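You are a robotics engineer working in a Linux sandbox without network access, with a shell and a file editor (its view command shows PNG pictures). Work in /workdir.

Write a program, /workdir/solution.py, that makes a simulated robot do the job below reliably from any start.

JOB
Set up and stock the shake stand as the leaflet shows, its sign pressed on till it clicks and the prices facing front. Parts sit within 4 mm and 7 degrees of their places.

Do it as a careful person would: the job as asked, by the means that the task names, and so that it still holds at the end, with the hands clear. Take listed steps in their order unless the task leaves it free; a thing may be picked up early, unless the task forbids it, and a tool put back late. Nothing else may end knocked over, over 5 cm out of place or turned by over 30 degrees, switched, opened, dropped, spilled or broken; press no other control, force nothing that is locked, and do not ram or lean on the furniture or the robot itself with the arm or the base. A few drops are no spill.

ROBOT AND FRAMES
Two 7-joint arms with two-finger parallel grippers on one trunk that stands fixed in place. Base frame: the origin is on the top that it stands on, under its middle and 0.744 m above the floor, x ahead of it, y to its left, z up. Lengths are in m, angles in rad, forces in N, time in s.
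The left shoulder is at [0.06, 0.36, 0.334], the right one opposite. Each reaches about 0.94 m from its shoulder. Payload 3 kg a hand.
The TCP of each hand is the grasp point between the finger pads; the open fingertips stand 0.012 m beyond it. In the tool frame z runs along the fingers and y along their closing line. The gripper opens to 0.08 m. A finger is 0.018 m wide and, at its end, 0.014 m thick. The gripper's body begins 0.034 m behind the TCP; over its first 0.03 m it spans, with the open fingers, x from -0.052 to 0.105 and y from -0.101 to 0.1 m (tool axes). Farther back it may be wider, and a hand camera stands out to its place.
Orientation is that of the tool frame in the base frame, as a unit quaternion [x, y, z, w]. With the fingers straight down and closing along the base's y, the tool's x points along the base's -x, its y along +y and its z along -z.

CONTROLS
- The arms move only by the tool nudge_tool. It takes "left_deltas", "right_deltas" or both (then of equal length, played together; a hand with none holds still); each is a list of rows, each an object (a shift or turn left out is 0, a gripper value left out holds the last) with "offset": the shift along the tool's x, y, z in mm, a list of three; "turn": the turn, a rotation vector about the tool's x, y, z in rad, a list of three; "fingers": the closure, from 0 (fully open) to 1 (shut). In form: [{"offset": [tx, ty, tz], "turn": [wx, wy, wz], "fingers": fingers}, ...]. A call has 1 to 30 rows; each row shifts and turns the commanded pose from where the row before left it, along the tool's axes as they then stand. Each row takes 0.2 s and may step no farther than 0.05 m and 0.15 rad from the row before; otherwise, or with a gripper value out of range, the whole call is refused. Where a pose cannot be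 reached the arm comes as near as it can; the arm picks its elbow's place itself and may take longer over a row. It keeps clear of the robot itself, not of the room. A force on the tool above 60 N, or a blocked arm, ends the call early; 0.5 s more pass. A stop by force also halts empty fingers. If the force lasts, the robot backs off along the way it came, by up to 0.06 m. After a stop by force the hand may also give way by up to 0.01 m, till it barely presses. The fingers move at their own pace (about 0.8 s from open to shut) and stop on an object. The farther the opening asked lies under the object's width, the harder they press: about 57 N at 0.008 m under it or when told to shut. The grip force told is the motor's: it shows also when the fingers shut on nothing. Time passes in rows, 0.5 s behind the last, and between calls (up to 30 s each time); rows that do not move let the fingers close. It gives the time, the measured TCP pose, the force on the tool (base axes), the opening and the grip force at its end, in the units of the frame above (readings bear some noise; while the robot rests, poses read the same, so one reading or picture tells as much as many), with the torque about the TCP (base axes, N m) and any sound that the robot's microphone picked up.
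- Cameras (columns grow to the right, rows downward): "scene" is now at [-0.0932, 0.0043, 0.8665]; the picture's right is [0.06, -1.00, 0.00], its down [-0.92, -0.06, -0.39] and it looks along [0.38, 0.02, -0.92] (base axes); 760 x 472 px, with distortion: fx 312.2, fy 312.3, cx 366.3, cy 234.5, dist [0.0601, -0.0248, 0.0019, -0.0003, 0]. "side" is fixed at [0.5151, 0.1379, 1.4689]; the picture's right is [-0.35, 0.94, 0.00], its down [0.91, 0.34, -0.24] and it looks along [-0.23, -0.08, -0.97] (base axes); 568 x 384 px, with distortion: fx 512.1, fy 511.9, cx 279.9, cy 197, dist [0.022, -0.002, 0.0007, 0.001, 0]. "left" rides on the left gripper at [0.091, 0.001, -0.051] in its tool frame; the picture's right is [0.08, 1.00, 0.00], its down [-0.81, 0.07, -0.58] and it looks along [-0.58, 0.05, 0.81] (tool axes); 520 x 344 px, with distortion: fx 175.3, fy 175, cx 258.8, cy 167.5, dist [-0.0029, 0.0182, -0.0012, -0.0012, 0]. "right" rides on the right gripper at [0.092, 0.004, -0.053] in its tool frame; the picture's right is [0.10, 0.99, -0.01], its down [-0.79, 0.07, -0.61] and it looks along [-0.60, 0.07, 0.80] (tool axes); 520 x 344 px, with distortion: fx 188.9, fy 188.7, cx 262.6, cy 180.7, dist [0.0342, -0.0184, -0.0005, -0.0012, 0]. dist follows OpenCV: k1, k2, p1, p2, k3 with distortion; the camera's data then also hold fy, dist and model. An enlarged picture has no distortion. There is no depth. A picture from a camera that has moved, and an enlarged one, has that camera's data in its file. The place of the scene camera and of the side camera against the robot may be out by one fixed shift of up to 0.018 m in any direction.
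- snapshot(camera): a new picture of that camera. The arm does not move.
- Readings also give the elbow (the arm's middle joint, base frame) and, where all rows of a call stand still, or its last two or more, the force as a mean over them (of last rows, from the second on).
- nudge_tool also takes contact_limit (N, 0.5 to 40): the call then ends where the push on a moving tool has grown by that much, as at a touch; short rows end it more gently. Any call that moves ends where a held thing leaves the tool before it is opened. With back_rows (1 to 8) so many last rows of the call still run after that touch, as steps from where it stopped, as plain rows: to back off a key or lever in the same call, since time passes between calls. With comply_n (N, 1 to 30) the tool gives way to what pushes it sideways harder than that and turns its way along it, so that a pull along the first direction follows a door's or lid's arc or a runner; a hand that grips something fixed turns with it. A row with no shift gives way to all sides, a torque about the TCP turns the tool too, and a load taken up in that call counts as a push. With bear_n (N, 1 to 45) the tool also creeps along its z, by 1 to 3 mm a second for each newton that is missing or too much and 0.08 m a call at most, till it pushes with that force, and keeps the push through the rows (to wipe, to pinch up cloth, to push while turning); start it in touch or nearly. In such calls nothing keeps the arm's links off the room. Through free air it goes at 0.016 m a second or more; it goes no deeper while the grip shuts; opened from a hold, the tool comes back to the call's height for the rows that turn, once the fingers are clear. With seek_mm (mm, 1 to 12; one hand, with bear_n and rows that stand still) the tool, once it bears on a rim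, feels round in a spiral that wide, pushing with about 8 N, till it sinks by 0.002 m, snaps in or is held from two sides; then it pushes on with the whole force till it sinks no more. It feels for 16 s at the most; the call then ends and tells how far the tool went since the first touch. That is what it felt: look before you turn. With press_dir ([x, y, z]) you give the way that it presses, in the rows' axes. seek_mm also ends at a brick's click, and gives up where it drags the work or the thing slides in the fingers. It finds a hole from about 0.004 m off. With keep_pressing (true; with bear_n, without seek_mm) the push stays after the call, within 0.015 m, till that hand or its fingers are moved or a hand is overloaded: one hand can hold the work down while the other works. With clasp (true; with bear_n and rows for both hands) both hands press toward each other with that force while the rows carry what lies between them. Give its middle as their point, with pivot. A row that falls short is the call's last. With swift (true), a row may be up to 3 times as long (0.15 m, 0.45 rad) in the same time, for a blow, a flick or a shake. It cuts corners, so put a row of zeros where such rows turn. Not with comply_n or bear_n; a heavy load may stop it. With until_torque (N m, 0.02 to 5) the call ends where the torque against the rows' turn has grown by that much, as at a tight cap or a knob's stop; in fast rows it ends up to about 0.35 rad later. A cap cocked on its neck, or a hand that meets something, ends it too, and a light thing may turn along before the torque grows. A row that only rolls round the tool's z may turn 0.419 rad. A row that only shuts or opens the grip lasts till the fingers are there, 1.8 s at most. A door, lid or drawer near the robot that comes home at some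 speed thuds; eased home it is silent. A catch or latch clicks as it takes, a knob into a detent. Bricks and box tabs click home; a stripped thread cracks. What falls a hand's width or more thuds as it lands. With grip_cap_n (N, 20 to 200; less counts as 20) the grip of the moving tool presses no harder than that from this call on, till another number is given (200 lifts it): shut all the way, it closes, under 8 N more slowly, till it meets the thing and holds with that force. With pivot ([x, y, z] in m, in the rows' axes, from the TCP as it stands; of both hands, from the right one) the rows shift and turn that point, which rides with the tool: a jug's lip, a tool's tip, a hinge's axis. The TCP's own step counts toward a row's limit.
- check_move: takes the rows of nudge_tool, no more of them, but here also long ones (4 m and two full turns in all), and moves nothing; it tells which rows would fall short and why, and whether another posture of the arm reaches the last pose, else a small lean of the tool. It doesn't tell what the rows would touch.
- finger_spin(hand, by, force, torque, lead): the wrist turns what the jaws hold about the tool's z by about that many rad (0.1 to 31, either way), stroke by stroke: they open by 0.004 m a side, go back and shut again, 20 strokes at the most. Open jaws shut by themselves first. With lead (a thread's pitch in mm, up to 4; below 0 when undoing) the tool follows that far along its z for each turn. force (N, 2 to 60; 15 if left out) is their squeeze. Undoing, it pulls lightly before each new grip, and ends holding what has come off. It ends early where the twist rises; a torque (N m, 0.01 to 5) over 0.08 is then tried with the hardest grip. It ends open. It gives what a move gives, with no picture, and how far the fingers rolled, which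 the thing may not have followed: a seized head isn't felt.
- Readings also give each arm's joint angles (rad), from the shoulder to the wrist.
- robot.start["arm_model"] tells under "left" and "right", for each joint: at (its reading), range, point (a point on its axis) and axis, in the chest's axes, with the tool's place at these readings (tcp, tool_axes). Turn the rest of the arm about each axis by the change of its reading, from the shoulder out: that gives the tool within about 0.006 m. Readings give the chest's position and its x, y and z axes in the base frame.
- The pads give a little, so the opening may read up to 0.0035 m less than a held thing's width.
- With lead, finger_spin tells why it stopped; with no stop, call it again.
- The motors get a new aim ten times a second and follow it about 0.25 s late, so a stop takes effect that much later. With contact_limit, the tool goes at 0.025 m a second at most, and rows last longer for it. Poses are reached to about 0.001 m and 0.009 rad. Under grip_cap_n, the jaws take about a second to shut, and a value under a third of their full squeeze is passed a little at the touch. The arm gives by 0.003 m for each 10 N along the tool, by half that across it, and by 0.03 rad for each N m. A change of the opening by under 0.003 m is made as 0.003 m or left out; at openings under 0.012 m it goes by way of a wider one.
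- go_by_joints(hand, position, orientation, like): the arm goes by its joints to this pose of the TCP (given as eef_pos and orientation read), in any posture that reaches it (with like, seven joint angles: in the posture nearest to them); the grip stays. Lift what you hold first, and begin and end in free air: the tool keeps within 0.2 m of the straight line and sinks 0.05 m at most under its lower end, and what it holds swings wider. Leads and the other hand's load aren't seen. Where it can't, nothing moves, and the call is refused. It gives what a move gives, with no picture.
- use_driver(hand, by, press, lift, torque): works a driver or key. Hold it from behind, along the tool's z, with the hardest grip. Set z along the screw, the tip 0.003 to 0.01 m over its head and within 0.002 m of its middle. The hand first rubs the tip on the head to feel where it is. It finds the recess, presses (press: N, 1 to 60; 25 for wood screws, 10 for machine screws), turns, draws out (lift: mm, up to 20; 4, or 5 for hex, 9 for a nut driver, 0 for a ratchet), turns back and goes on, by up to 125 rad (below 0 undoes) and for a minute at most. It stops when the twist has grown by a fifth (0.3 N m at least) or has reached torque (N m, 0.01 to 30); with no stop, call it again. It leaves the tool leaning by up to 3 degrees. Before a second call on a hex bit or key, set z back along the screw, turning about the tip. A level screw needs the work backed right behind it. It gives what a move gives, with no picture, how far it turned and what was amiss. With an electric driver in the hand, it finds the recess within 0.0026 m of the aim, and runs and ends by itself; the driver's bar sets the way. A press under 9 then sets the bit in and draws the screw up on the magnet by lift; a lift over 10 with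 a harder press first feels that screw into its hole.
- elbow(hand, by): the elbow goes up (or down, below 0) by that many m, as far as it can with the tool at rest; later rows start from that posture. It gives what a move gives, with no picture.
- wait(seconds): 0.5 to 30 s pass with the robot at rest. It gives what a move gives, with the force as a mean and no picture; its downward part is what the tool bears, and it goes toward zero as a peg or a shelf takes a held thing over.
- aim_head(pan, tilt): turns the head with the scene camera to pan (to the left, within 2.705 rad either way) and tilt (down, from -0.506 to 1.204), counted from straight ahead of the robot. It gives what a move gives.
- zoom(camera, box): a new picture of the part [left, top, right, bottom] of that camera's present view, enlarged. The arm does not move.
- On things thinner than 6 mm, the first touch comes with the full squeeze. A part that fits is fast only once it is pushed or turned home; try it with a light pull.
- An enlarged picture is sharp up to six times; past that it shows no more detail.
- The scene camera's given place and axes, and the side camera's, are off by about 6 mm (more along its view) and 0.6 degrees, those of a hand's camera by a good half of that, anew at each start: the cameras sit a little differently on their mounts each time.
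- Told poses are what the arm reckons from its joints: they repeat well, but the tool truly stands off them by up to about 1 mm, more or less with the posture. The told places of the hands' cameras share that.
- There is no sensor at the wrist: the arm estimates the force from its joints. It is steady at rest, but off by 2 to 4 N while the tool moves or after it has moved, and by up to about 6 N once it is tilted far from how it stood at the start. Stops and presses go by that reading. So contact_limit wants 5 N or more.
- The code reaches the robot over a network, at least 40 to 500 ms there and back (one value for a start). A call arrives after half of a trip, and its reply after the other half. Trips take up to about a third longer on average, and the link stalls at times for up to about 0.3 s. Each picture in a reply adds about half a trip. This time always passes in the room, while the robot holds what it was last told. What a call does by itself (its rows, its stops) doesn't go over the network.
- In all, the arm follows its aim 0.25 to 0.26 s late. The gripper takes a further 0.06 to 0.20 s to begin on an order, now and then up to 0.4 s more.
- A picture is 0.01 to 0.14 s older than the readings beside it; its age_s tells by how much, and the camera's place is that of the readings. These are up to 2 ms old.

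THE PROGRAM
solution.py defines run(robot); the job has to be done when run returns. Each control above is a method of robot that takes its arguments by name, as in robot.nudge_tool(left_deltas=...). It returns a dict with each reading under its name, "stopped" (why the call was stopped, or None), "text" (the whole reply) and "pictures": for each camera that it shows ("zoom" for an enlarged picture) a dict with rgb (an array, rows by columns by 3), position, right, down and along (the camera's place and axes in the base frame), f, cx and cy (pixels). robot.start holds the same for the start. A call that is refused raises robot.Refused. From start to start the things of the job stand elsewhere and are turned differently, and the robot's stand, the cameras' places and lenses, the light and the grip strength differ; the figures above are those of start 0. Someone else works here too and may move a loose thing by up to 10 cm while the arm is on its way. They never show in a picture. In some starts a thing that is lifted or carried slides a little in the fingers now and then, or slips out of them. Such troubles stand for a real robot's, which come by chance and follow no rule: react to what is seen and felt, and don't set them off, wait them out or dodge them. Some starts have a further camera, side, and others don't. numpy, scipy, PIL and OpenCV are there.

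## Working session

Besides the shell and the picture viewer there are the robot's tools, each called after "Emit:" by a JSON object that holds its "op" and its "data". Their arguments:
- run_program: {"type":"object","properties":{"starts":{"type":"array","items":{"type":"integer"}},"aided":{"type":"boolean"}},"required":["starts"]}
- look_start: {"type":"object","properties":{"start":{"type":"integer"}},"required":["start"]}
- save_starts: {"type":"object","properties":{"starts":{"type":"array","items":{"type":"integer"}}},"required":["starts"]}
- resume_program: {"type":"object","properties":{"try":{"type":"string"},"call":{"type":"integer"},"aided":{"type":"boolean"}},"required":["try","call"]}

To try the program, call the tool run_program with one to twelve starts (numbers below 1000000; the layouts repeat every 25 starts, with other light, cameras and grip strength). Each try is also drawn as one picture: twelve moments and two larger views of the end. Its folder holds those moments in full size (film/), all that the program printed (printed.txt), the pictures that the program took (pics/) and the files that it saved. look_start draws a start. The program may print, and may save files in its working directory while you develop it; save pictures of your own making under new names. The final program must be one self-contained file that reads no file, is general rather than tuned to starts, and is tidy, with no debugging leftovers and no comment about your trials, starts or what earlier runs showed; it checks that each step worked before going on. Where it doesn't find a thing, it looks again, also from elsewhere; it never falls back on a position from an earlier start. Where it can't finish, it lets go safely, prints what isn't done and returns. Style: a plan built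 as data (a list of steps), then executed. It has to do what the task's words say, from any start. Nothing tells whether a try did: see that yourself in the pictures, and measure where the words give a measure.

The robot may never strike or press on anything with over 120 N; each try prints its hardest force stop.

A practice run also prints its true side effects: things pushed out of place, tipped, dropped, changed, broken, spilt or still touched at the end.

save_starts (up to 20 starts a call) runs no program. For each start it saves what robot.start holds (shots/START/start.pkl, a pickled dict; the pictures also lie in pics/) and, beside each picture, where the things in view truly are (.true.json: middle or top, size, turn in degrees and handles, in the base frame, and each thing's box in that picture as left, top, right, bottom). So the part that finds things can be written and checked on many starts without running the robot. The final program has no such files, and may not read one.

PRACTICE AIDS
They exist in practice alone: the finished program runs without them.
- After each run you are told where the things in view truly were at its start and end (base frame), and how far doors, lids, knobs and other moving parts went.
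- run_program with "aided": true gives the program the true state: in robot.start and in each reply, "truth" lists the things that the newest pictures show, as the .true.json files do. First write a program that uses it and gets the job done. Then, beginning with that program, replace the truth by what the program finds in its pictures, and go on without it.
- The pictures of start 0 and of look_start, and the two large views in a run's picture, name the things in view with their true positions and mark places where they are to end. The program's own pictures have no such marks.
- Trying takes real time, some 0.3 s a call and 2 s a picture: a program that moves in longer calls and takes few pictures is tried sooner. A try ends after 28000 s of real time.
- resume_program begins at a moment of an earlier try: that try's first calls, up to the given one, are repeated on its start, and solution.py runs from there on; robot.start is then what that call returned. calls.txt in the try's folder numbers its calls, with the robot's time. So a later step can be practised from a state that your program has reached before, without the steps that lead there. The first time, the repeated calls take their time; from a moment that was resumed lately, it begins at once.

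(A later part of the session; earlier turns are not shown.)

```bash
cd /workdir && cat src/68_search.py src/70_grasps.py src/78_righting.py
```

```text
# ---------------------------------------------------------------------------
# Finding things again that have fallen or been moved
# ---------------------------------------------------------------------------

# The logarithms of the parts' red, green and blue against the table's; bottles and tickets also have their flavour's.
PAINTS = {"panel": [(-0.2, -0.2, -0.12), (-0.7, -0.7, -0.62)], "sign": [(-0.25, 0.05, -0.7)], "ticket": [],
          "divider": [(0.31, 0.36, 0.39), (-0.13, -0.15, -0.17)], "bottle": [(0.26, 0.31, 0.34)]}
TABLE_TOP = box((140, 600), (-420, 550), (-50, 10))


def merit_of(found):
    """How well the pictures bear out a fit; one that they show little of counts less."""
    return (found.share + found.firmness) / 2 * min(found.shown / 0.25, 1)


class Search:
    """Looks for what is no longer where it was."""

    def __init__(self, survey):
        self.survey, self.scene = survey, survey.scene

    def look_again(self):
        """Finds the base, the rack, the loose parts and all that is lost anew."""
        scene, survey = self.scene, self.survey
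        survey.views = []
        if not scene.every("bottle"):
            return
        for kind in ("base", "rack"):
            survey.seek(f"the {kind}", survey.find_support, scene.the(kind))
        for part in scene.things:
            loose = part.kind == "bottle" and part.spot and not part.support
            if part.askew or (loose and not scene.measure(part, survey.views, PLAY["bottle"], 0.62, 0.45)):
                scene.lose(part)
        self.find_lost()

    def find_lost(self):
        """Finds all that is lost. A part that was laid down is first looked for where it was let go."""
        scene = self.scene
        while scene.lost:
            part = scene.lost[0]
            if not (part.origin.askew and self.examine(part, scene.middle(part, part.origin.pose), [part.origin.pose])):
                self.survey.seek(f"the {part.kind}", self.find, part)
        self.survey.views = []

    def find(self, part):
        """Looks closely at each place where a lost part may be, till it is found."""
        survey, last = self.survey, part.pose[:3, 3] * [1, 1, 0]
        guesses = [spot.pose for spot in (part.origin, part.goal) if spot]
        if part.kind == "bottle":
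            guesses += [pose for _, pose, _ in survey.hunt("bottle", 3)]
        fits = self.fits(part, survey.views, last, 0.6 if part.kind == "bottle" else 0.35, guesses)
        guesses = [found.pose for found in fits[:3]] + guesses[:2]
        places = [self.scene.middle(part, pose) for pose in guesses] + [last]
        while places:
            if self.examine(part, places[0], guesses):
                return True
            places = [place for place in places if np.linalg.norm((place - places[0])[:2]) > 0.06]
        return False

    def fits(self, part, views, near, reach, guesses):
        """Fits of a lost part to the views, at the guessed poses and wherever its paint shows; best first."""
        scene, paints = self.scene, PAINTS[part.kind]
        if part.flavour is not None:
            paints = paints + [depth * self.survey.cap_colours[part.flavour] for depth in (1, 1.5)]
        supports = scene.the("rack"), scene.the("base")
        backdrops = [[TABLE_TOP], *[support.solids(scene.scale) for support in supports]]
        clues = [Clues(view, paints, backdrops, scene.solids([*supports, *scene.lost]) + scene.furniture)
                 for view in views]
        poses = [pose for _, pose in hunt_fallen(clues, part.shape, scene.scale, scene.table, near, reach, 3)]
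        poses += [pose for pose in guesses if np.linalg.norm(pose[:2, 3] - near[:2]) < reach]
        fits = [fit_fallen(views, part.shape, pose, scene.scale, scene.solids()) for pose in poses]
        return sorted(fits, key=merit_of, reverse=True)

    def examine(self, part, place, guesses):
        """Looks for a lost part about a place, from three sides; tells whether it is there."""
        scene, views = self.scene, []
        points = place + grid(*[np.linspace(-1, 1, 3) * (0.09 if part.kind == "ticket" else 0.13)] * 2, [0])
        for azimuth in (0, 120, 240):
            ways = directions((azimuth, azimuth - 30, azimuth + 30), (50, 68))
            with suppress(NoWay):
                hand = scene.look_at(place + 0.3 * (points - place), ways, 0.3, scene.solids()).camera
                views.append(scene.picture(hand, points, 0))
        for found in self.fits(part, views, place, 0.12, guesses)[:1] if len(views) > 1 else ():
            if part.kind == "bottle":
                part = self.lost_bottle_at(found.pose)
            spot = self.spot_at(part, found.pose)
            if merit_of(found) > (0.55 if spot.support else 0.75):
                scene.lost.remove(part)
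                part.pose, part.spot = spot.pose, spot
                part.fallen |= spot.askew
                return True
        return False

    def lost_bottle_at(self, pose):
        colour = self.survey.cap_colour(pose, CAP_TOP if pose[2, 2] > 0.7 else CAP_FLANK)
        bottles = [part for part in self.scene.lost if part.kind == "bottle"]
        return bottles[likest([colour], [self.survey.cap_colours[bottle.flavour] for bottle in bottles])[0]]

    def spot_at(self, part, pose):
        """The spot of a part found at a pose. It may have dropped into the place that it came from or went to."""
        scene = self.scene
        points = np.concatenate([solid.points() for solid in part.solids(scene.scale, pose)])
        for spot in (spot for spot in (part.origin, part.goal) if spot and spot.support and not spot.askew):
            if Obstacles(part.solids(scene.scale, spot.pose)).distance(points).max() < 0.005 + 0.03 * points[:, 2].max():
                return spot
        if part.kind == "bottle":
            if pose[2, 2] > 0.99 and abs(pose[2, 3] - scene.table) < 0.005:
                return Spot(shift(*pose[:2, 3], scene.table))
            pose = pose @ turn(z=np.arctan2(pose[2, 1], pose[2, 0]))
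        return Spot(pose, way_out=None)

    def orient(self, ticket):
        """Turns the frame of a ticket that stands again, so that its name is over its price and both on its front."""
        scene = self.scene
        for _ in range(2):
            ways = directions((-90, -65, -115), (35, 50, 62), ticket.pose)
            face = self.survey.face_of(ticket, scene.look_at(scene.points(ticket), ways, 0.22, scene.solids([ticket])))
            if face is None:
                break
            price, name = print_on(face)[8:-8, 1:6].mean(), print_on(face)[:, 8:].mean()
            if price > 0.06:
                if name < 0.16 * price:
                    turn_frame(ticket, upended(ticket.shape, scene.scale, 2))
                return
            turn_frame(ticket, HALF_TURN)
        scene.lose(ticket)
        raise Missing("cannot read the ticket that fell")


# ---------------------------------------------------------------------------
# Choosing how to take a part from where it is to where it goes
# ---------------------------------------------------------------------------

HAND_GAP = 0.0025
HOVER = 0.005
STRADDLE = 0.04


@dataclass
class Grip:
    """The tool's pose in the part's frame, the width that it holds, and the openings to take and to let go.

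    Before they shut, the fingers may feel their way on, down to what the part lies on.
    """
    pose: np.ndarray
    width: float
    opening: float
    release: float
    cost: float
    feel: float = 0.0


# The turns (degrees) of a hand that comes from above, for fingers that close on a part's faces, ends, or top and foot.
FACES = ((0, 0, 0), (0, 0, 180))
ENDS = ((0, 0, 90), (0, 0, -90))
TOP_AND_FOOT = ((90, 0, 0), (-90, 0, 0))


@dataclass(frozen=True)
class Hold:
    """A family of grips, in mm and degrees.

    It has the width held, the spare opening to take and to let go, the pads' depths under the top and their places
    on it, and the hand's turns and its tilts about the closing line. Where a thickness is given, only the fingertips
    hold the part's edges, and they do not reach past its far face.
    """
    kind: str
    width: float
    spare: tuple
    depths: tuple
    xs: tuple = (0,)
    ys: tuple = (0,)
    turns: tuple = FACES[:1]
    tilts: range = range(-50, 51, 10)
    cost_of_offset: float = 0.0
    thickness: float = 0.0


HOLDS = (Hold("base", 5.2, (17, 17), (18,), (-91.3, 91.3), (0, -30, 30), ENDS, range(-40, 41, 20)),
         Hold("base", 21, (17, 17), (18,), (0, -35, 35, -70, 70), (68.2,), FACES, range(-40, 41, 20)),
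         Hold("panel", 3, (20, 24), (22, 13), (0, -25, 25, -60, 60), cost_of_offset=1 / 30),
         Hold("sign", 4, (20, 24), (22, 13), (0, -25, 25, -50, 50, -75, 75), cost_of_offset=1 / 30),
         Hold("divider", 3, (17, 11), (22, 13), (0, -20, 20, -40, 40), cost_of_offset=1 / 80),
         Hold("ticket", 46, (10, 4), (13, 6), turns=ENDS, tilts=range(-70, 71, 5)),
         Hold("bottle", 34, (22, 8), (7,)))

# Holds from all sides, for a part that has fallen.
COARSE, FINE = range(-180, 180, 15), range(-180, 180, 5)
ODD_HOLDS = (Hold("panel", 3, (22, 24), (18, 75, 132), (0, -70, 70), tilts=COARSE),
             Hold("sign", 4, (22, 24), (13, 27), (0, -40, 40, -76, 76), tilts=COARSE),
             Hold("sign", 10, (22, 24), (50,), (0, -40, 40, -76, 76), tilts=COARSE),
             Hold("sign", 58, (14, 14), (29,), (0, -30, 30, -70, 70), (0,), TOP_AND_FOOT[:1], FINE[::2], thickness=4),
             Hold("divider", 3, (22, 18), (13, 29, 45), (0, -45, 45), tilts=COARSE),
             Hold("divider", 58, (14, 14), (29,), (0, -18, 18, -36, 36), (0,), TOP_AND_FOOT[:1], FINE[::2], thickness=3),
             Hold("ticket", 4, (22, 14), (11, 21, 31), (0, -12, 12), (0,), FACES, COARSE),
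             Hold("ticket", 46, (10, 6), (7, 14, 21, 28, 35), turns=ENDS, tilts=FINE, thickness=4),
             Hold("ticket", 42, (10, 6), (21,), (0, -15, 15), (0,), TOP_AND_FOOT, FINE, thickness=4),
             Hold("bottle", 50, (16, 14), (48, 62, 76, 100), tilts=FINE),
             Hold("bottle", 34, (22, 14), (7,), tilts=COARSE))


def tool_on(hold, about, tilt):
    """The tool's pose about the place that its pads hold."""
    pose = turn(*np.radians(about)) @ FINGERS_DOWN @ turn(y=np.radians(tilt))
    if not hold.thickness:
        return pose @ shift(z=-0.007 if hold.width > 40 else -0.003)
    slope, facing = pose[1, 0] * np.sign(pose[1, 2]), max(abs(pose[1, 2]), 0.1)
    edge = 9 * np.clip(1.6 * slope, -1, 1)
    back = 12 + ((9 - abs(edge)) * abs(slope) + HOVER / MM - hold.thickness / 2) / facing
    return pose @ shift(-edge * MM, 0, -back * MM)


@cache
def grips_of(kind, scale, holds=HOLDS):
    """The ways to hold a part, best first. A fallen part is best held about its middle."""
    own, grips = Obstacles(Thing(kind, np.eye(4)).solids(scale)), []
    for hold in (hold for hold in holds if hold.kind == kind):
        openings = (hold.width * scale + np.array([0, *hold.spare])) * MM
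        for depth, x, y, about, tilt in itertools.product(hold.depths, hold.xs, hold.ys, hold.turns, hold.tilts):
            place = (np.array([x, y, SHAPES[kind].height]) * scale - depth * UP) * MM
            pose = shift(*place) @ tool_on(hold, about, tilt)
            if hold in HOLDS:
                cost = (tilt / 45) ** 2 + abs(x) * hold.cost_of_offset + (hold.depths[0] - depth) / 10
            else:
                cost = np.hypot(x, SHAPES[kind].height / 2 - depth) / (25 if hold.width > 30 else 80)
            if hold.thickness:
                cost += 1.5 * pose[1, 0] ** 2 if abs(pose[1, 2]) > 0.62 else np.inf
            if cost < np.inf and (own.distance(apply(pose, HAND_BALLS[:, :3])) - HAND_BALLS[:, 3]).min() > HAND_GAP:
                grips.append(Grip(pose, *openings, cost, 2 * HOVER * bool(hold.thickness)))
    return sorted(grips, key=lambda grip: grip.cost)


@dataclass
class Approach:
    """A way in to a part's pose: the part's turn, offsets from there outward, and the posture at the outer end."""
    cost: float = np.inf
    turn: np.ndarray = None
    offsets: np.ndarray = None
    joints: np.ndarray = None

    def __bool__(self):
        return self.joints is not None


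def best_approach(space, spot, turns, grip, opening, near=None, least_gap=HAND_GAP):
    """The best way to a spot over the part's like turns: from straight above, else slanting toward the shoulder.

    While the fingers straddle the part, the way does not slant along their closing line.
    """
    best, rises = Approach(), np.arange(0, 0.18, 0.015)
    outward = unit((spot.pose[:3, 3] - space.arm.shoulder) * [1, 1, 0])
    for own_turn in turns:
        tool = spot.pose @ own_turn @ grip.pose
        if space.finger_gap(tool[None], opening)[0] < least_gap or not len(joints := space.postures(tool)):
            continue
        corners = spot.corners(tool)
        inner = np.concatenate([np.linspace(a, b, 3, endpoint=False) for a, b in zip([np.zeros(3), *corners], corners)])
        straddling = np.minimum(rises, max(STRADDLE - corners[-1, 2], 0))
        aside = np.outer(rises, outward) - np.outer(straddling, outward @ tool[:3, 1] * tool[:3, 1])
        for slant in (0.0, 0.7, 1.6):
            offsets = np.concatenate([inner, corners[-1] + np.outer(rises, UP) + slant * aside])
            poses = np.array([shift(*offset) @ tool for offset in offsets])
            loaded = space.hand_gap(poses)
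            top = np.argmax((loaded > TRAVEL_GAP) & (offsets[:, 2] >= max(corners[-1, 2], 0.055)))
            gap = space.finger_gap(poses[:top + 1], opening).min()
            if not top or gap < least_gap or (slant and loaded[len(inner):top + 1].min() < 0):
                continue
            cost, outer = space.best_posture(poses[[*range(0, top, 3), top]], near, joints)
            cost += max(0.0, 1 - gap / 0.008) + 0.2 * slant
            if cost < best.cost:
                best = Approach(cost, own_turn, np.array([*corners, *offsets[len(inner) + 1:top + 1]]), outer)
            if cost < 1.5 or top == len(inner):
                break
    return best


@dataclass
class Move:
    """One hand's way to take a part and to set it on a spot."""
    cost: float = np.inf
    hand: str = None
    part: Thing = None
    grip: Grip = None
    taking: Approach = None
    spot: Spot = None

    def __bool__(self):
        return self.hand is not None


def working_space(scene, hand, part, grip):
    """The room for handling a part with the other arm parked. Fingers may brush a ticket, which gives way."""
    solids = scene.room() + scene.solids(scene.every("ticket") if part.kind == "ticket" else [part])
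    return Space(scene.rig, hand, solids, part.solids(scene.scale, inverse(grip.pose)), PARKED)


def within_reach(scene, part, spot, cost):
    """Whether a hand can hold a part on a spot at less than that cost."""
    return any(best_approach(working_space(scene, hand, part, grip), spot, part.shape.symmetries(), grip,
                             grip.release).cost < cost - grip.cost
               for grip in grips_of(part.kind, scene.scale) if grip.cost < cost for hand in HANDS)


def best_move(scene, part, source, spot, most=np.inf, ways=None):
    """The best move of a part from one spot to another. A move like one that was tried before counts as harder."""
    best, turns = Move(most), part.shape.symmetries()
    for grip, hand in itertools.product(grips_of(part.kind, scene.scale), HANDS) if ways is None else ways:
        if grip.cost + 1.0 > best.cost:
            break
        space = working_space(scene, hand, part, grip)
        doubt = 1.5 ** sum(hand == used and gap_between(grip.pose, pose)[1] < 0.3 for used, pose in part.tried)
        setting = best_approach(space, spot, turns, grip, grip.release)
        if grip.cost + doubt * setting.cost < best.cost:
            taking = best_approach(space, source, turns, grip, grip.opening, setting.joints)
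            if (cost := grip.cost + doubt * (setting.cost + taking.cost)) < best.cost:
                best = Move(cost, hand, part, grip, taking, spot)
    return best


def as_it_stands(part):
    """The spot that a part is on, at the very pose that it has."""
    spot = part.spot or Spot(part.pose)
    return replace(spot, offset=spot.offset @ inverse(spot.pose) @ part.pose)


def best_drag(scene, part, step, grips=()):
    """The best move that drags a part by a step. Held near the line that its middle follows, it turns least."""
    best, turns = Move(12), [np.eye(4)] if grips else part.shape.symmetries()
    for grip, hand in itertools.product(grips or grips_of(part.kind, scene.scale), HANDS):
        cost = grip.cost + (np.cross(step, (part.pose @ grip.pose)[:3, 3] - scene.middle(part))[2] / 0.002) ** 2
        if cost + 1.0 > best.cost:
            continue
        space = Space(scene.rig, hand, scene.room() + scene.solids([part]), (), PARKED)
        if taking := best_approach(space, Spot(part.pose), turns, grip, grip.opening):
            move = Move(cost + taking.cost, hand, part, grip, taking, Spot(shift(*step) @ part.pose))
            poses = drag_poses(move)
            move.cost += space.best_posture(poses, None, taking.joints[None])[0]
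            if move.cost < best.cost and space.finger_gap(poses, grip.opening).min() > HAND_GAP:
                best = move
    if not best:
        raise NoWay(f"no hand can drag the {part.stack[0].kind}")
    return best


def drag_poses(move):
    """The tool's poses on its way down to a part, along the table with it and up again."""
    step, offsets = (move.spot.pose - move.part.pose)[:3, 3], move.taking.offsets
    tool = move.part.pose @ move.taking.turn @ move.grip.pose
    return np.array([shift(*offset) @ tool for offset in (*offsets[::-1], *np.linspace(0, step, 7), *offsets + step)])


def free_spots(scene, part, spots):
    others = Obstacles(scene.solids([part, scene.the("rack")]))
    return [spot for spot in spots if others.distance(scene.points(Thing(part.kind, spot.pose))).min() > 0.008]


def rack_spots(scene, part, quarters=0):
    """The free places in the rack's slots for a part that is upended by so many quarter turns."""
    slots = [(x, y, yaw) for kind, x, y, yaw in RACK_SLOTS if kind == part.kind]
    if part.kind == "ticket":
        slots = [(x, y, yaw) for x, y in [(-66, SIGN_SLOT), (0, SIGN_SLOT), (66, SIGN_SLOT)] for yaw in (0, 180)]
    elif part.kind == "divider":
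        slots += [(x, RACK_SLOTS[0][2], 0) for x in (-25, 25)]
    elif part.kind == "sign" and quarters:
        slots += [(x, SIGN_SLOT, 0) for x in (-55, 55)]
    rise = abs(quarters) * scene.scale * (part.shape.solids[0].half[0] - part.shape.height * MM / 2)
    return free_spots(scene, part, [
        scene.spot(scene.the("rack"), (x, y, RACK_FLOOR),
                   turn(z=np.radians(yaw)) @ shift(z=rise) @ upended(part.shape, scene.scale, quarters))
        for x, y, yaw in slots])


def free_places(scene, part, need, keep_clear=()):
    """Places on the table with so much room about them: the roomiest and the nearest to a part first."""
    places = grid(np.linspace(0.16, 0.54, 20), np.linspace(-0.38, 0.3, 35), [scene.table])
    room = np.minimum.reduce([Obstacles(scene.furniture + scene.solids([part])).distance(places),
                              scene.rig.trunk.distance(places) - 0.05,
                              *[Obstacles(keep_clear).distance(places + z * UP) + 0.02 for z in (0, 0.06, 0.12)]])
    while room.max() > need:
        place = places[np.argmax(np.minimum(room, 0.11) - 0.05 * np.linalg.norm(places - part.pose[:3, 3], axis=1))]
        room[np.linalg.norm(places - place, axis=1) < 0.12] = 0
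        yield place


def resting_spots(scene, part, keep_clear=()):
    """Free spots where a part can be stood, to be taken again in another way: in the rack, then on the table."""
    turns = {"bottle": 1, "ticket": 4}.get(part.kind, 0)
    return rack_spots(scene, part) + [Spot(shift(*place) @ turn(z=quarters * np.pi / 2))
                                      for place in free_places(scene, part, 0.065, keep_clear) for quarters in range(turns)]


def next_move(scene, parts, spot):
    """The best move that brings one of the parts to the spot, or else to where it can be taken there from."""
    best = min((best_move(scene, part, as_it_stands(part), spot) for part in parts), key=lambda move: move.cost)
    for part in parts if best.cost > 8 else ():
        for rest in resting_spots(scene, part):
            if best_move(scene, part, rest, spot, min(best.cost - 3, 6)):
                if move := best_move(scene, part, as_it_stands(part), rest, best.cost - 3):
                    return move
    if not best:
        raise NoWay(f"no hand can take the {parts[0].kind} to its place")
    return best


# ---------------------------------------------------------------------------
# Choosing how to stand a fallen part up again
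# ---------------------------------------------------------------------------

def righting_spots(scene, part):
    """Free spots for a fallen part, by stages: upright, on end, and flat just over the table."""
    shape, scale = part.shape, scene.scale
    length, thickness = scale * shape.solids[0].half[:2]
    flat = shift(z=thickness + 0.002) @ turn(x=np.pi / 2) @ shift(z=-scale * shape.height * MM / 2)
    return [resting_spots(scene, part), rack_spots(scene, part, 1) + rack_spots(scene, part, -1),
            [Spot(shift(*place) @ turn(z=quarters * np.pi / 2) @ flat @ face)
             for place in itertools.islice(free_places(scene, part, max(length + 0.01, 0.07)), 3)
             for quarters in range(4) for face in (np.eye(4), HALF_TURN)[:2 // min(shape.turns, 2)]]]


def righting_move(scene, part, source, stages, most):
    """The first of the fewest moves, each of less than that cost, that stand a fallen part up by way of the stages."""
    turns = part.shape.symmetries()
    ways = [(grip, hand) for grip, hand in itertools.product(grips_of(part.kind, scene.scale, ODD_HOLDS), HANDS)
            if best_approach(working_space(scene, hand, part, grip), source, turns, grip, grip.opening).cost < most]
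    for stage, spots in enumerate(stages):
        moves = (best_move(scene, part, source, spot, most, ways) for spot in spots)
        for _, move in good_first(((move.cost, move) for move in moves if move), 0.6 * most):
            if not stage or righting_move(scene, part, move.spot, stages[:stage], most):
                return move
    return Move()


def sliding_move(scene, part):
    """The best move that slides a lying plate toward open table under the fingertips."""
    top, grips = scene.middle(part) + (scene.scale * part.shape.solids[-1].half[1] + HOVER) * UP, []
    for about, tilt in itertools.product(np.radians(range(0, 360, 45)), np.radians([0, 25, -25, 45, -45])):
        tool = shift(*top) @ turn(z=about) @ FINGERS_DOWN @ turn(y=tilt) @ shift(0.009 * np.sign(tilt), 0, -0.012)
        grips.append(Grip(inverse(part.pose) @ tool, 0, 0.012, 0.012, tilt ** 2))
    points = np.concatenate([solid.points(0.015) for solid in part.solids(scene.scale)])
    things = Obstacles(scene.solids([part]))
    walls = Obstacles([*scene.furniture, *trunk_solids(scene.rig.arms.values())])

    def room(step):
        return np.minimum([things.distance(points + step).min(), walls.distance(points + step).min()], (0.04, 0.12))

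    steps = [length * way for length in (0.04, 0.07, 0.1, 0.14) for way in directions(range(0, 360, 15), [0])]
    least = np.minimum(room(np.zeros(3)), 0) - 0.002
    steps = [step for step in steps if all(all(room(stage) > least) for stage in np.linspace(0, step, 12))]
    for step in sorted(steps, key=lambda step: 0.1 * np.linalg.norm(step) - room(step) @ (1, 0.4))[:8]:
        with suppress(NoWay):
            return best_drag(scene, part, step, grips)
    return Move()
```

```bash
cd /workdir && cat dev/hooks.py dev/x3.py dev/rec.sh dev/odd.sh dev/t40.py; cat dev/ld.py
```

```text
import pickle,time,traceback
KIND={'stand base':'base','punched back panel':'panel','header sign':'sign','lane divider':'divider','price ticket':'ticket','shake bottle':'bottle','slotted block':'rack'}
TRUTHF=open('truth.txt','w');SWINGS=open('swings.txt','w');LOGF=open('log.txt','w');DEV={'n':0,'t':0,'truth':[],'t0':time.time()}
def log(*a): print('[%d|%.0f|%.0f]'%(DEV.get('calls',0),DEV['t'],time.time()-DEV['t0']),*a,file=LOGF,flush=True)
def rnd(a,k=1): return np.round(np.asarray(a,float),k).tolist()
_call=Rig.call
def call(self,control,**k):
    DEV['calls']=DEV.get('calls',0)+1
    if control=='go_by_joints': q0=self.joints(k['hand'])
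    try: r=_call(self,control,**k)
    except Trouble as e:
        log('   REFUSED',e,*((k['hand'],q0.tolist(),rnd(k['like'],3)) if control=='go_by_joints' else ()));raise
    if control=='go_by_joints':
        print(k['hand'],q0.tolist(),rnd(k['like'],3),round(r['t']-DEV['t'],1),file=SWINGS,flush=True)
        if np.abs(self.joints(k['hand'])-k['like']).max()>0.12: log('   ODD POSTURE',k['hand'],q0.tolist(),rnd(k['like'],3),self.joints(k['hand']).tolist())
    DEV['t']=r.get('t',DEV['t'])
    if control in('zoom','snapshot'):
        DEV['truth']=r.get('truth') or []
        for t in DEV['truth']:
            if 'size' in t:
                L=DEV.setdefault('seen',{}).setdefault(t['name'],[])
                if not any(np.linalg.norm(np.subtract(c,t['centre']))<0.004 for c in L): L.append(t['centre']);print(DEV['calls'],round(DEV['t']),t['name'],t['centre'],t['yaw'],t['tilt'],file=TRUTHF,flush=True)
    if control=='nudge_tool' and ('near' in r['text'] or 'short' in r['text']): log('   ?',[l[:200] for l in r['text'].split(chr(10)) if 'short' in l or 'near' in l])
    if r.get('stopped') or r.get('heard'): log('   !',control,(r.get('stopped') or '')[:200].replace('the force on the tool changed by as much as was asked','touch').split('; the commanded')[0],r.get('heard'))
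    return r
Rig.call=call
_picture=Scene.picture
def picture(self,camera,*a,**k):
    v=_picture(self,camera,*a,**k);DEV['n']+=1;v.n=DEV['n']
    d={k:x for k,x in v.__dict__.items() if k not in('image','covers')};d['covers']=[s.__dict__ for s in v.covers];self.solids()
    pickle.dump(dict(view=d,truth=DEV['truth'],scale=self.scale,table=self.table,things=[{k:x for k,x in t.__dict__.items() if k in('kind','pose','flavour')} for t in self.things],state={k:v for k,v in self.rig.readings.items() if k not in('pictures','arm_model','truth')}),open('p%03d.pkl'%v.n,'wb'))
    return v
Scene.picture=picture
def true_error(thing,scale):
    c=[t for t in DEV['truth'] if KIND.get(t['name'])==thing.kind and 'size' in t]
    if not c: return ''
    M=thing.pose@shift(z=thing.shape.height*scale*MM/2)
    t=min(c,key=lambda t:np.linalg.norm(t['centre']-M[:3,3]))
    return 'TRUE %s yaw %.1f tilt %s'%(rnd(apply(inverse(M),t['centre'])/MM),(t['yaw']-np.degrees(yaw_of(M))+45)%90-45,t['tilt'])
_fit=fit
def fit(*a,**k):
    DEV['fit']=_fit(*a,**k);return DEV['fit']
_measure=Scene.measure
def measure(self,thing,views,*a,**k):
    self.solids();old=thing.pose;ok=_measure(self,thing,views,*a,**k);d=inverse(old)@DEV['fit'].pose
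    log('  measure',thing.kind,[v.n for v in views],ok,'%.2f/%.2f'%(DEV['fit'].share,DEV['fit'].firmness),'moved',rnd(d[:3,3]/MM),rnd(np.degrees(rotation_vector(d))),true_error(thing,self.scale))
    return ok
Scene.measure=measure

def wrap(owner,name,before=None,after=None):
    f=getattr(owner,name) if isinstance(owner,type) else owner[name]
    def g(*a,**k):
        if before: log(name,*before(*a,**k))
        r=f(*a,**k)
        if after: log(name,'->',*after(r,*a,**k))
        return r
    setattr(owner,name,g) if isinstance(owner,type) else owner.__setitem__(name,g)
_print=print
def print(*a,**k):
    _print(*a,**k)
    if 'file' not in k: log('PRINT',*a)
def P(p): return rnd(p[:3,3]/MM,0),round(np.degrees(yaw_of(p)))
class Pick(pickle.Pickler):
    def persistent_id(s,o):
        if isinstance(o,type) and o.__name__ in globals() and globals()[o.__name__] is o and o.__module__==Job.__module__: return o.__name__
        if isinstance(o,Rig): return 'RIG'
def verdict(robot):
    sc=DEV['job'].scene;T=robot.snapshot(camera='scene').get('truth');out=[];worst=0
    if not T: return
    for seat in stand_seats():
        t=Thing(seat.kind,np.eye(4));seat.settle(sc,t);M=t.spot.ideal@shift(z=t.shape.height*sc.scale*MM/2)
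        c=min([x for x in T if KIND.get(x['name'])==seat.kind and 'size' in x] or [dict(centre=[9,9,9],yaw=0,tilt=0)],key=lambda x:np.linalg.norm(x['centre']-M[:3,3]))
        d=apply(inverse(M),c['centre'])/MM;n=360/t.shape.turns;a=0 if seat.kind=='bottle' else (c['yaw']-np.degrees(yaw_of(M))+n/2)%n-n/2
        if seat.kind=='divider': a=(a+45)%90-45
        worst=max(worst,np.linalg.norm(d))
        if np.linalg.norm(d)>2.8 or abs(a)>4 or c['tilt']>4: out.append('%s %s %.0f %s'%(seat.name,rnd(d,1),a,c['tilt']))
    print('VERDICT worst %.1f'%worst,*out[:3])
def save_state(j,s):
    DEV['job']=j
    v=j.survey.views;j.survey.views=[]
    try: Pick(open('state%04d.pkl'%DEV.get('calls',0),'wb')).dump((s.title,j))
    finally: j.survey.views=v
    return ['=====',s.title]
def load_state(robot,path):
    rig=Rig(robot)
    class U(pickle.Unpickler):
        def persistent_load(s,n): return rig if n=='RIG' else globals()[n]
    return U(open(path,'rb')).load()
wrap(globals(),'carry_out',save_state)
wrap(globals(),'hunt',None,lambda r,v,kind,*a:[kind,[('%.2f'%c,*P(p)[0][:2]) for c,p,s in r[:8]]])
wrap(globals(),'next_move',None,lambda m,sc,parts,spot:[m.hand,m.part.kind,m.part.flavour,'cost %.2f grip %.2f'%(m.cost,m.grip.cost),'direct' if m.spot is spot else ('VIA',P(m.spot.pose))])
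wrap(Survey,'fit_support',None,lambda f,s,v,*a:[v.n,'%.2f'%f.share,P(f.pose),'%.3f'%f.scale])
wrap(Survey,'read_ticket',None,lambda r,s,t,v:[r,round(np.degrees(yaw_of(t.pose))),[x['yaw'] for x in DEV['truth'] if x['name']=='price ticket' and 'size' in x and np.hypot(*(x['centre']-t.pose[:3,3])[:2])<0.02]])
wrap(globals(),'route_to_better_place',None,lambda r,sc,seats:[P(sc.the('base').pose),'ROUTE'*(len(r)>1),rnd(r[1:,:2]/MM,0)])
wrap(Handler,'drag',lambda s,m:['DRAG',m.hand,m.part.kind,P(m.part.stack[0].pose),P(m.spot.pose),rnd(m.grip.pose[:3,3]/MM,0),'%.1f'%m.cost])
wrap(Survey,'locate',None,lambda r,s,t,p:['LOCATE',t.kind,r,P(t.pose)])
wrap(Handler,'shove',lambda s,m:['SHOVE',m.part.kind])
wrap(Job,'sits',None,lambda r,j,seat,v:[r,rnd(np.multiply(miss_of(j.scene,seat.parts(j.scene)[0]),(1000,57.3))) if seat.parts(j.scene)[0].seat else '-'])
wrap(Survey,'calibrate',None,lambda r,s:[s.scene.scale,s.scene.table,{h:(rnd(m[:3,3]/MM),rnd(rotation_vector(m)*1000)) for h,m in s.scene.mounts.items()}])
wrap(Survey,'read_leaflet',None,lambda r,s:['%.2f'%DEV['fit'].share,rnd(np.exp(s.lane_colours),0),list(s.scene.stock.values())])
wrap(Survey,'name_flavours',None,lambda r,s,parts,c,f:[(p.flavour,P(p.pose),rnd(x,2)) for p,x in zip(parts,c)])
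wrap(Handler,'sink',None,lambda r,s,h,mouth,tool,b:[r,'left',rnd((s.rig.pose(h)-tool)[:3,3]@s.scene.the('base').pose[:3,:3]/MM),'open',s.rig.opening(h),'F',s.rig.readings[h+'_contact_force']])
wrap(Handler,'grasp',None,lambda r,s,m:[s.rig.opening(m.hand),'%.4f'%m.grip.width,s.rig.readings[m.hand+'_grip_force']])
wrap(Handler,'shift_to',None,lambda r,s,h,sp:[s.rig.readings[h+'_contact_force'],s.rig.readings[h+'_moment'],rnd((s.rig.pose(h)@inverse(s.scene.held[h][1].pose)-sp.ideal)[:3,3]/MM)])
wrap(Handler,'measure_hold',lambda s,h:['HOLD'])
def desc(m):
    t=m.spot.pose;g=m.grip;st='up' if t[2,2]>.9 else ('end' if abs(t[2,0])>.9 and m.part.kind!='bottle' else 'flat');tk=m.part.pose@m.taking.turn@g.pose
    return '%s %s w%.0f at%s tilt%.0f->%s%s %s c%.1f'%(m.part.kind,m.hand,g.width/MM,rnd(g.pose[:3,3]/MM,0),np.degrees(np.arccos(min(1,-tk[2,2]))),st,'' if m.spot.support else '(T)',P(t)[0],m.cost)
wrap(Handler,'bring',lambda s,m:['RIGHTING',desc(m)] if m.part.askew else [])
wrap(Handler,'slide',lambda s,m:['SLIDE',desc(m),rnd((m.spot.pose-m.part.pose)[:2,3]/MM,0)])
wrap(Search,'fits',None,lambda r,s,p,v,*a:[p.kind,[x.n for x in v],['%.2f %s t%.0f'%(merit_of(f),rnd(s.scene.middle(p,f.pose)/MM,0),np.degrees(np.arccos(min(1,f.pose[2,2])))) for f in r[:3]]])
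wrap(Search,'examine',None,lambda r,s,p,*a:['EXAMINE',r,p.kind,rnd(s.scene.middle(p)/MM,0),rnd(p.pose[2,:3],2),'askew'*bool(p.askew),'home'*bool(p.support),true_error(p,s.scene.scale)])
wrap(Search,'orient',None,lambda r,s,p:['ORIENT',p.askew,P(p.pose),true_error(p,s.scene.scale)])
wrap(Survey,'face_of',None,lambda r,*a:[None] if r is None else rnd([print_on(r)[8:-8,1:6].mean(),print_on(r)[:,8:].mean()],3))
_run=run
def run(robot):
    try:
        if 'RESUME' in globals():
            title,job=load_state(robot,RESUME);plan=make_plan();plan=plan[[s.title for s in plan].index(title):]
            globals()['make_plan']=lambda:plan;Job.__init__=lambda s,r:s.__dict__.update(job.__dict__)
        _run(robot);verdict(robot)
    except Exception: log('CRASH',traceback.format_exc())
# drops several parts on purpose (once each), by opening the fingers on the way
TRIES=12
_take=Handler.take;DROPS={}
def take(self,move):
    _take(self,move);rig,sc,h,part=self.rig,self.scene,move.hand,move.part
    rng=DEV.setdefault('rng',np.random.default_rng(int(rig.robot.start['pictures']['left']['rgb'].sum())))
    if not DROPS: DROPS.update(WANT(rng))
    if not part.origin.askew and not hasattr(part,'dropped') and DROPS.get(part.kind,[]) and DROPS[part.kind].pop(0):
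        part.dropped=True;part.goal=move.spot
        d=rng.normal(size=2)*rng.choice([0.008,0.02,0.04])
        to=shift(*d,rng.uniform(0,0.06))@rig.pose(h)@turn(*rng.normal(size=3)*[.15,.15,.3]*(2 if part.kind=='bottle' else 1))
        if sc.space(h).hand_gap(to)[0]>0.01: rig.glide(h,to)
        rig.set_opening(h,0.08);log('DROPPING',part.kind);rig.call('wait',seconds=1);raise Trouble('dropped '+part.kind)
Handler.take=take
WANT=lambda rng:{'sign':[rng.random()<.7],'divider':[0,1] if rng.random()<.5 else [1,0],'bottle':[0]*rng.integers(5)+[1],'ticket':[0]*rng.integers(3)+[1]}
#!/bin/sh
# log lines of recoveries
for r in "$@"; do echo "## $r"; awk '/PRINT/{on=1} /=====/{on=0} on; /CRASH/{exit}' $r/log.txt | grep "PRINT\|EXAMINE\|RIGHTING\|SLIDE\|ORIENT\|CRASH\|False\|passed its\|grasp\|thud\|$X" | grep -v "sits -> False -\|measure panel \[\]\|measure sign \[\]\|LOCATE.*True" | sed 's/^\[\([0-9]*\)|[0-9]*|[0-9]*\] */\1 /; s/, /,/g; s/\.0\([],]\)/\1/g; s/examine -> //; s/bring //; s/PRINT [^:]*:/P:/' | uniq -f1 | cut -c1-${W:-130}; done
#!/bin/sh
# unusual log lines
for r in "$@"; do echo "## $r"; grep -v "sits -> False -\|measure panel \[\]\|measure sign \[\]" $r/log.txt | grep "False\|PRINT\|HOLD\|ROUTE\|DRAG\|SHOVE\|REFUSED\| ! \| ? \|VIA\|CRASH\|shift_to" | grep -v "snap$" | cut -c1-${W:-170}; done
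exec(open('/workdir/dev/ld.py').read())
def desc(m):
    t=m.spot.pose;g=m.grip;up=t[2,2];st='up' if up>.9 else ('end' if abs(t[2,0])>.9 and m.part.kind!='bottle' else 'flat')
    tk=m.part.pose@m.taking.turn@g.pose
    return '%s w%.0f at%s tilt%.0f->%s%s c%.1f'%(m.hand[0].upper(),g.width/MM,rnd(g.pose[:3,3]/MM,0),np.degrees(np.arccos(-tk[2,2])),st,'' if m.spot.support else '(T)',m.cost)
for i,k,kind,n,pose in pickle.load(open('/workdir/dev/fallen.pkl','rb')):
    if kind not in sys.argv[1:] and str(i) not in sys.argv[1:]: continue
    v=ldv(rundir(33,k),n);job=ldstate(33,k,'stand the back');sc=job.scene;sc.things=v.things;sc.lost=[]
    part=Thing(kind,pose);sc.things.append(part);S=Search(job.survey);part.spot=S.spot_at(part,pose);part.pose=part.spot.pose;out=[];t=time.time()
    while part.askew and len(out)<8:
        M=[];job.handler.bring=M.append;job.handler.slide=lambda m:(M.append(m),out.append('SLIDE %s'%rnd((m.spot.pose-part.pose)[:2,3]/MM,0)))
        try: job.pick_up(part);m=M[0]
        except NoWay: out.append('XXX');break
        out.append(desc(m));part.pose=m.spot.pose;part.spot=Spot(part.pose,way_out=None) if m.spot.askew else m.spot
    if out: print(i,k,kind,P(pose)[0],round(np.degrees(np.arccos(pose[2,2]))),'|',' ; '.join(out),'%.0fs'%(time.time()-t),flush=True)
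exec(open('/workdir/dev/off.py').read())
from PIL import Image
from mont import mont
def rnd(a,k=1): return np.round(np.asarray(a,float),k).tolist()
def last(): return sorted(glob.glob('/workdir/runs/*'))[-1]
def ldv(run,n):
    if isinstance(run,int): run=glob.glob('/workdir/runs/%03d_*'%run)[0]
    d=pickle.load(open('%s/p%03d.pkl'%(run,n),'rb'));v=View.__new__(View);v.__dict__.update(d['view'])
    v.covers=[Solid(**s) for s in v.covers];v.image=v.rgb.astype(np.float32);v.d=d;v.things=[Thing(**t) for t in d['things']]
    return v
def draw(v,items,k=2,solids=(),gain=None):
    a=v.rgb*(gain or 230/np.percentile(v.rgb,99));im=cv2.resize(np.clip(a,0,255).astype(np.uint8),None,fx=k,fy=k,interpolation=cv2.INTER_CUBIC)
    for shape,pose,s in items:
        P=moved(pose,s,np.zeros(7));e=apply(P,shape.edges_seen_from(apply(np.linalg.inv(P),v.eye)))
        ok=v.shows(e.mean(1),[x.placed(pose,s) for x in shape.solids]+list(solids),0.0003)
        for (p,q),o in zip((v.project(e)+0.5)*k-0.5,ok):
            if o: m=p+(q-p)*0.5;cv2.line(im,tuple((p*16).astype(int).tolist()),tuple((m*16).astype(int).tolist()),(255,0,0),1,cv2.LINE_AA,4)
    cv2.putText(im,str(v.__dict__.get('n','')),(3,14),0,0.5,(0,255,255))
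    return Image.fromarray(im)
def recal(V,P0,s):
    M=[]
    for v in V:
        f=Fit(P0,s)
        for sp in(spread(7,7,yaw=3,size=0.05),spread(2,2,0,.4,.4,1,0.015)): f=fit([v],SHAPES['base'],f.pose,f.scale,sp)
        M+=f.matches
    return calibrate(M,P0,s,{h:np.eye(4) for h in HANDS})
def rundir(run,start): return '/workdir/runs/%03d_start%d'%(run,start)
def ldstate(run,start,title):
    f=Fake(0);rig=Rig(f)
    for h in HANDS: rig.readings[h+'_joint angles']=PARKED
    class U(pickle.Unpickler):
        def persistent_load(s,n): return rig if n=='RIG' else globals()[n]
    for p in sorted(glob.glob(rundir(run,start)+'/state*.pkl')):
        t,j=U(open(p,'rb')).load()
        if title in t: return j
def P(p): return rnd(p[:2,3]/MM,0),round(np.degrees(yaw_of(p)))
def plan_view(sc,extra=(),k=600):
    im=np.full((int(0.85*k),int(1.4*k),3),255,np.uint8);px=lambda p:np.int32(np.c_[(0.75-p[:,1])*k,(0.75-p[:,0])*k])
    for S,c in((trunk_solids(sc.rig.arms.values()),(150,150,150)),(sc.furniture[1:],(0,150,0)),(sc.solids(),(0,0,200)),(extra,(255,0,0))):
        for s in S:
            p=s.points();cv2.polylines(im,[cv2.convexHull(px(p[p[:,2]>-0.02]))],True,c,1,cv2.LINE_AA)
    return Image.fromarray(im)
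```

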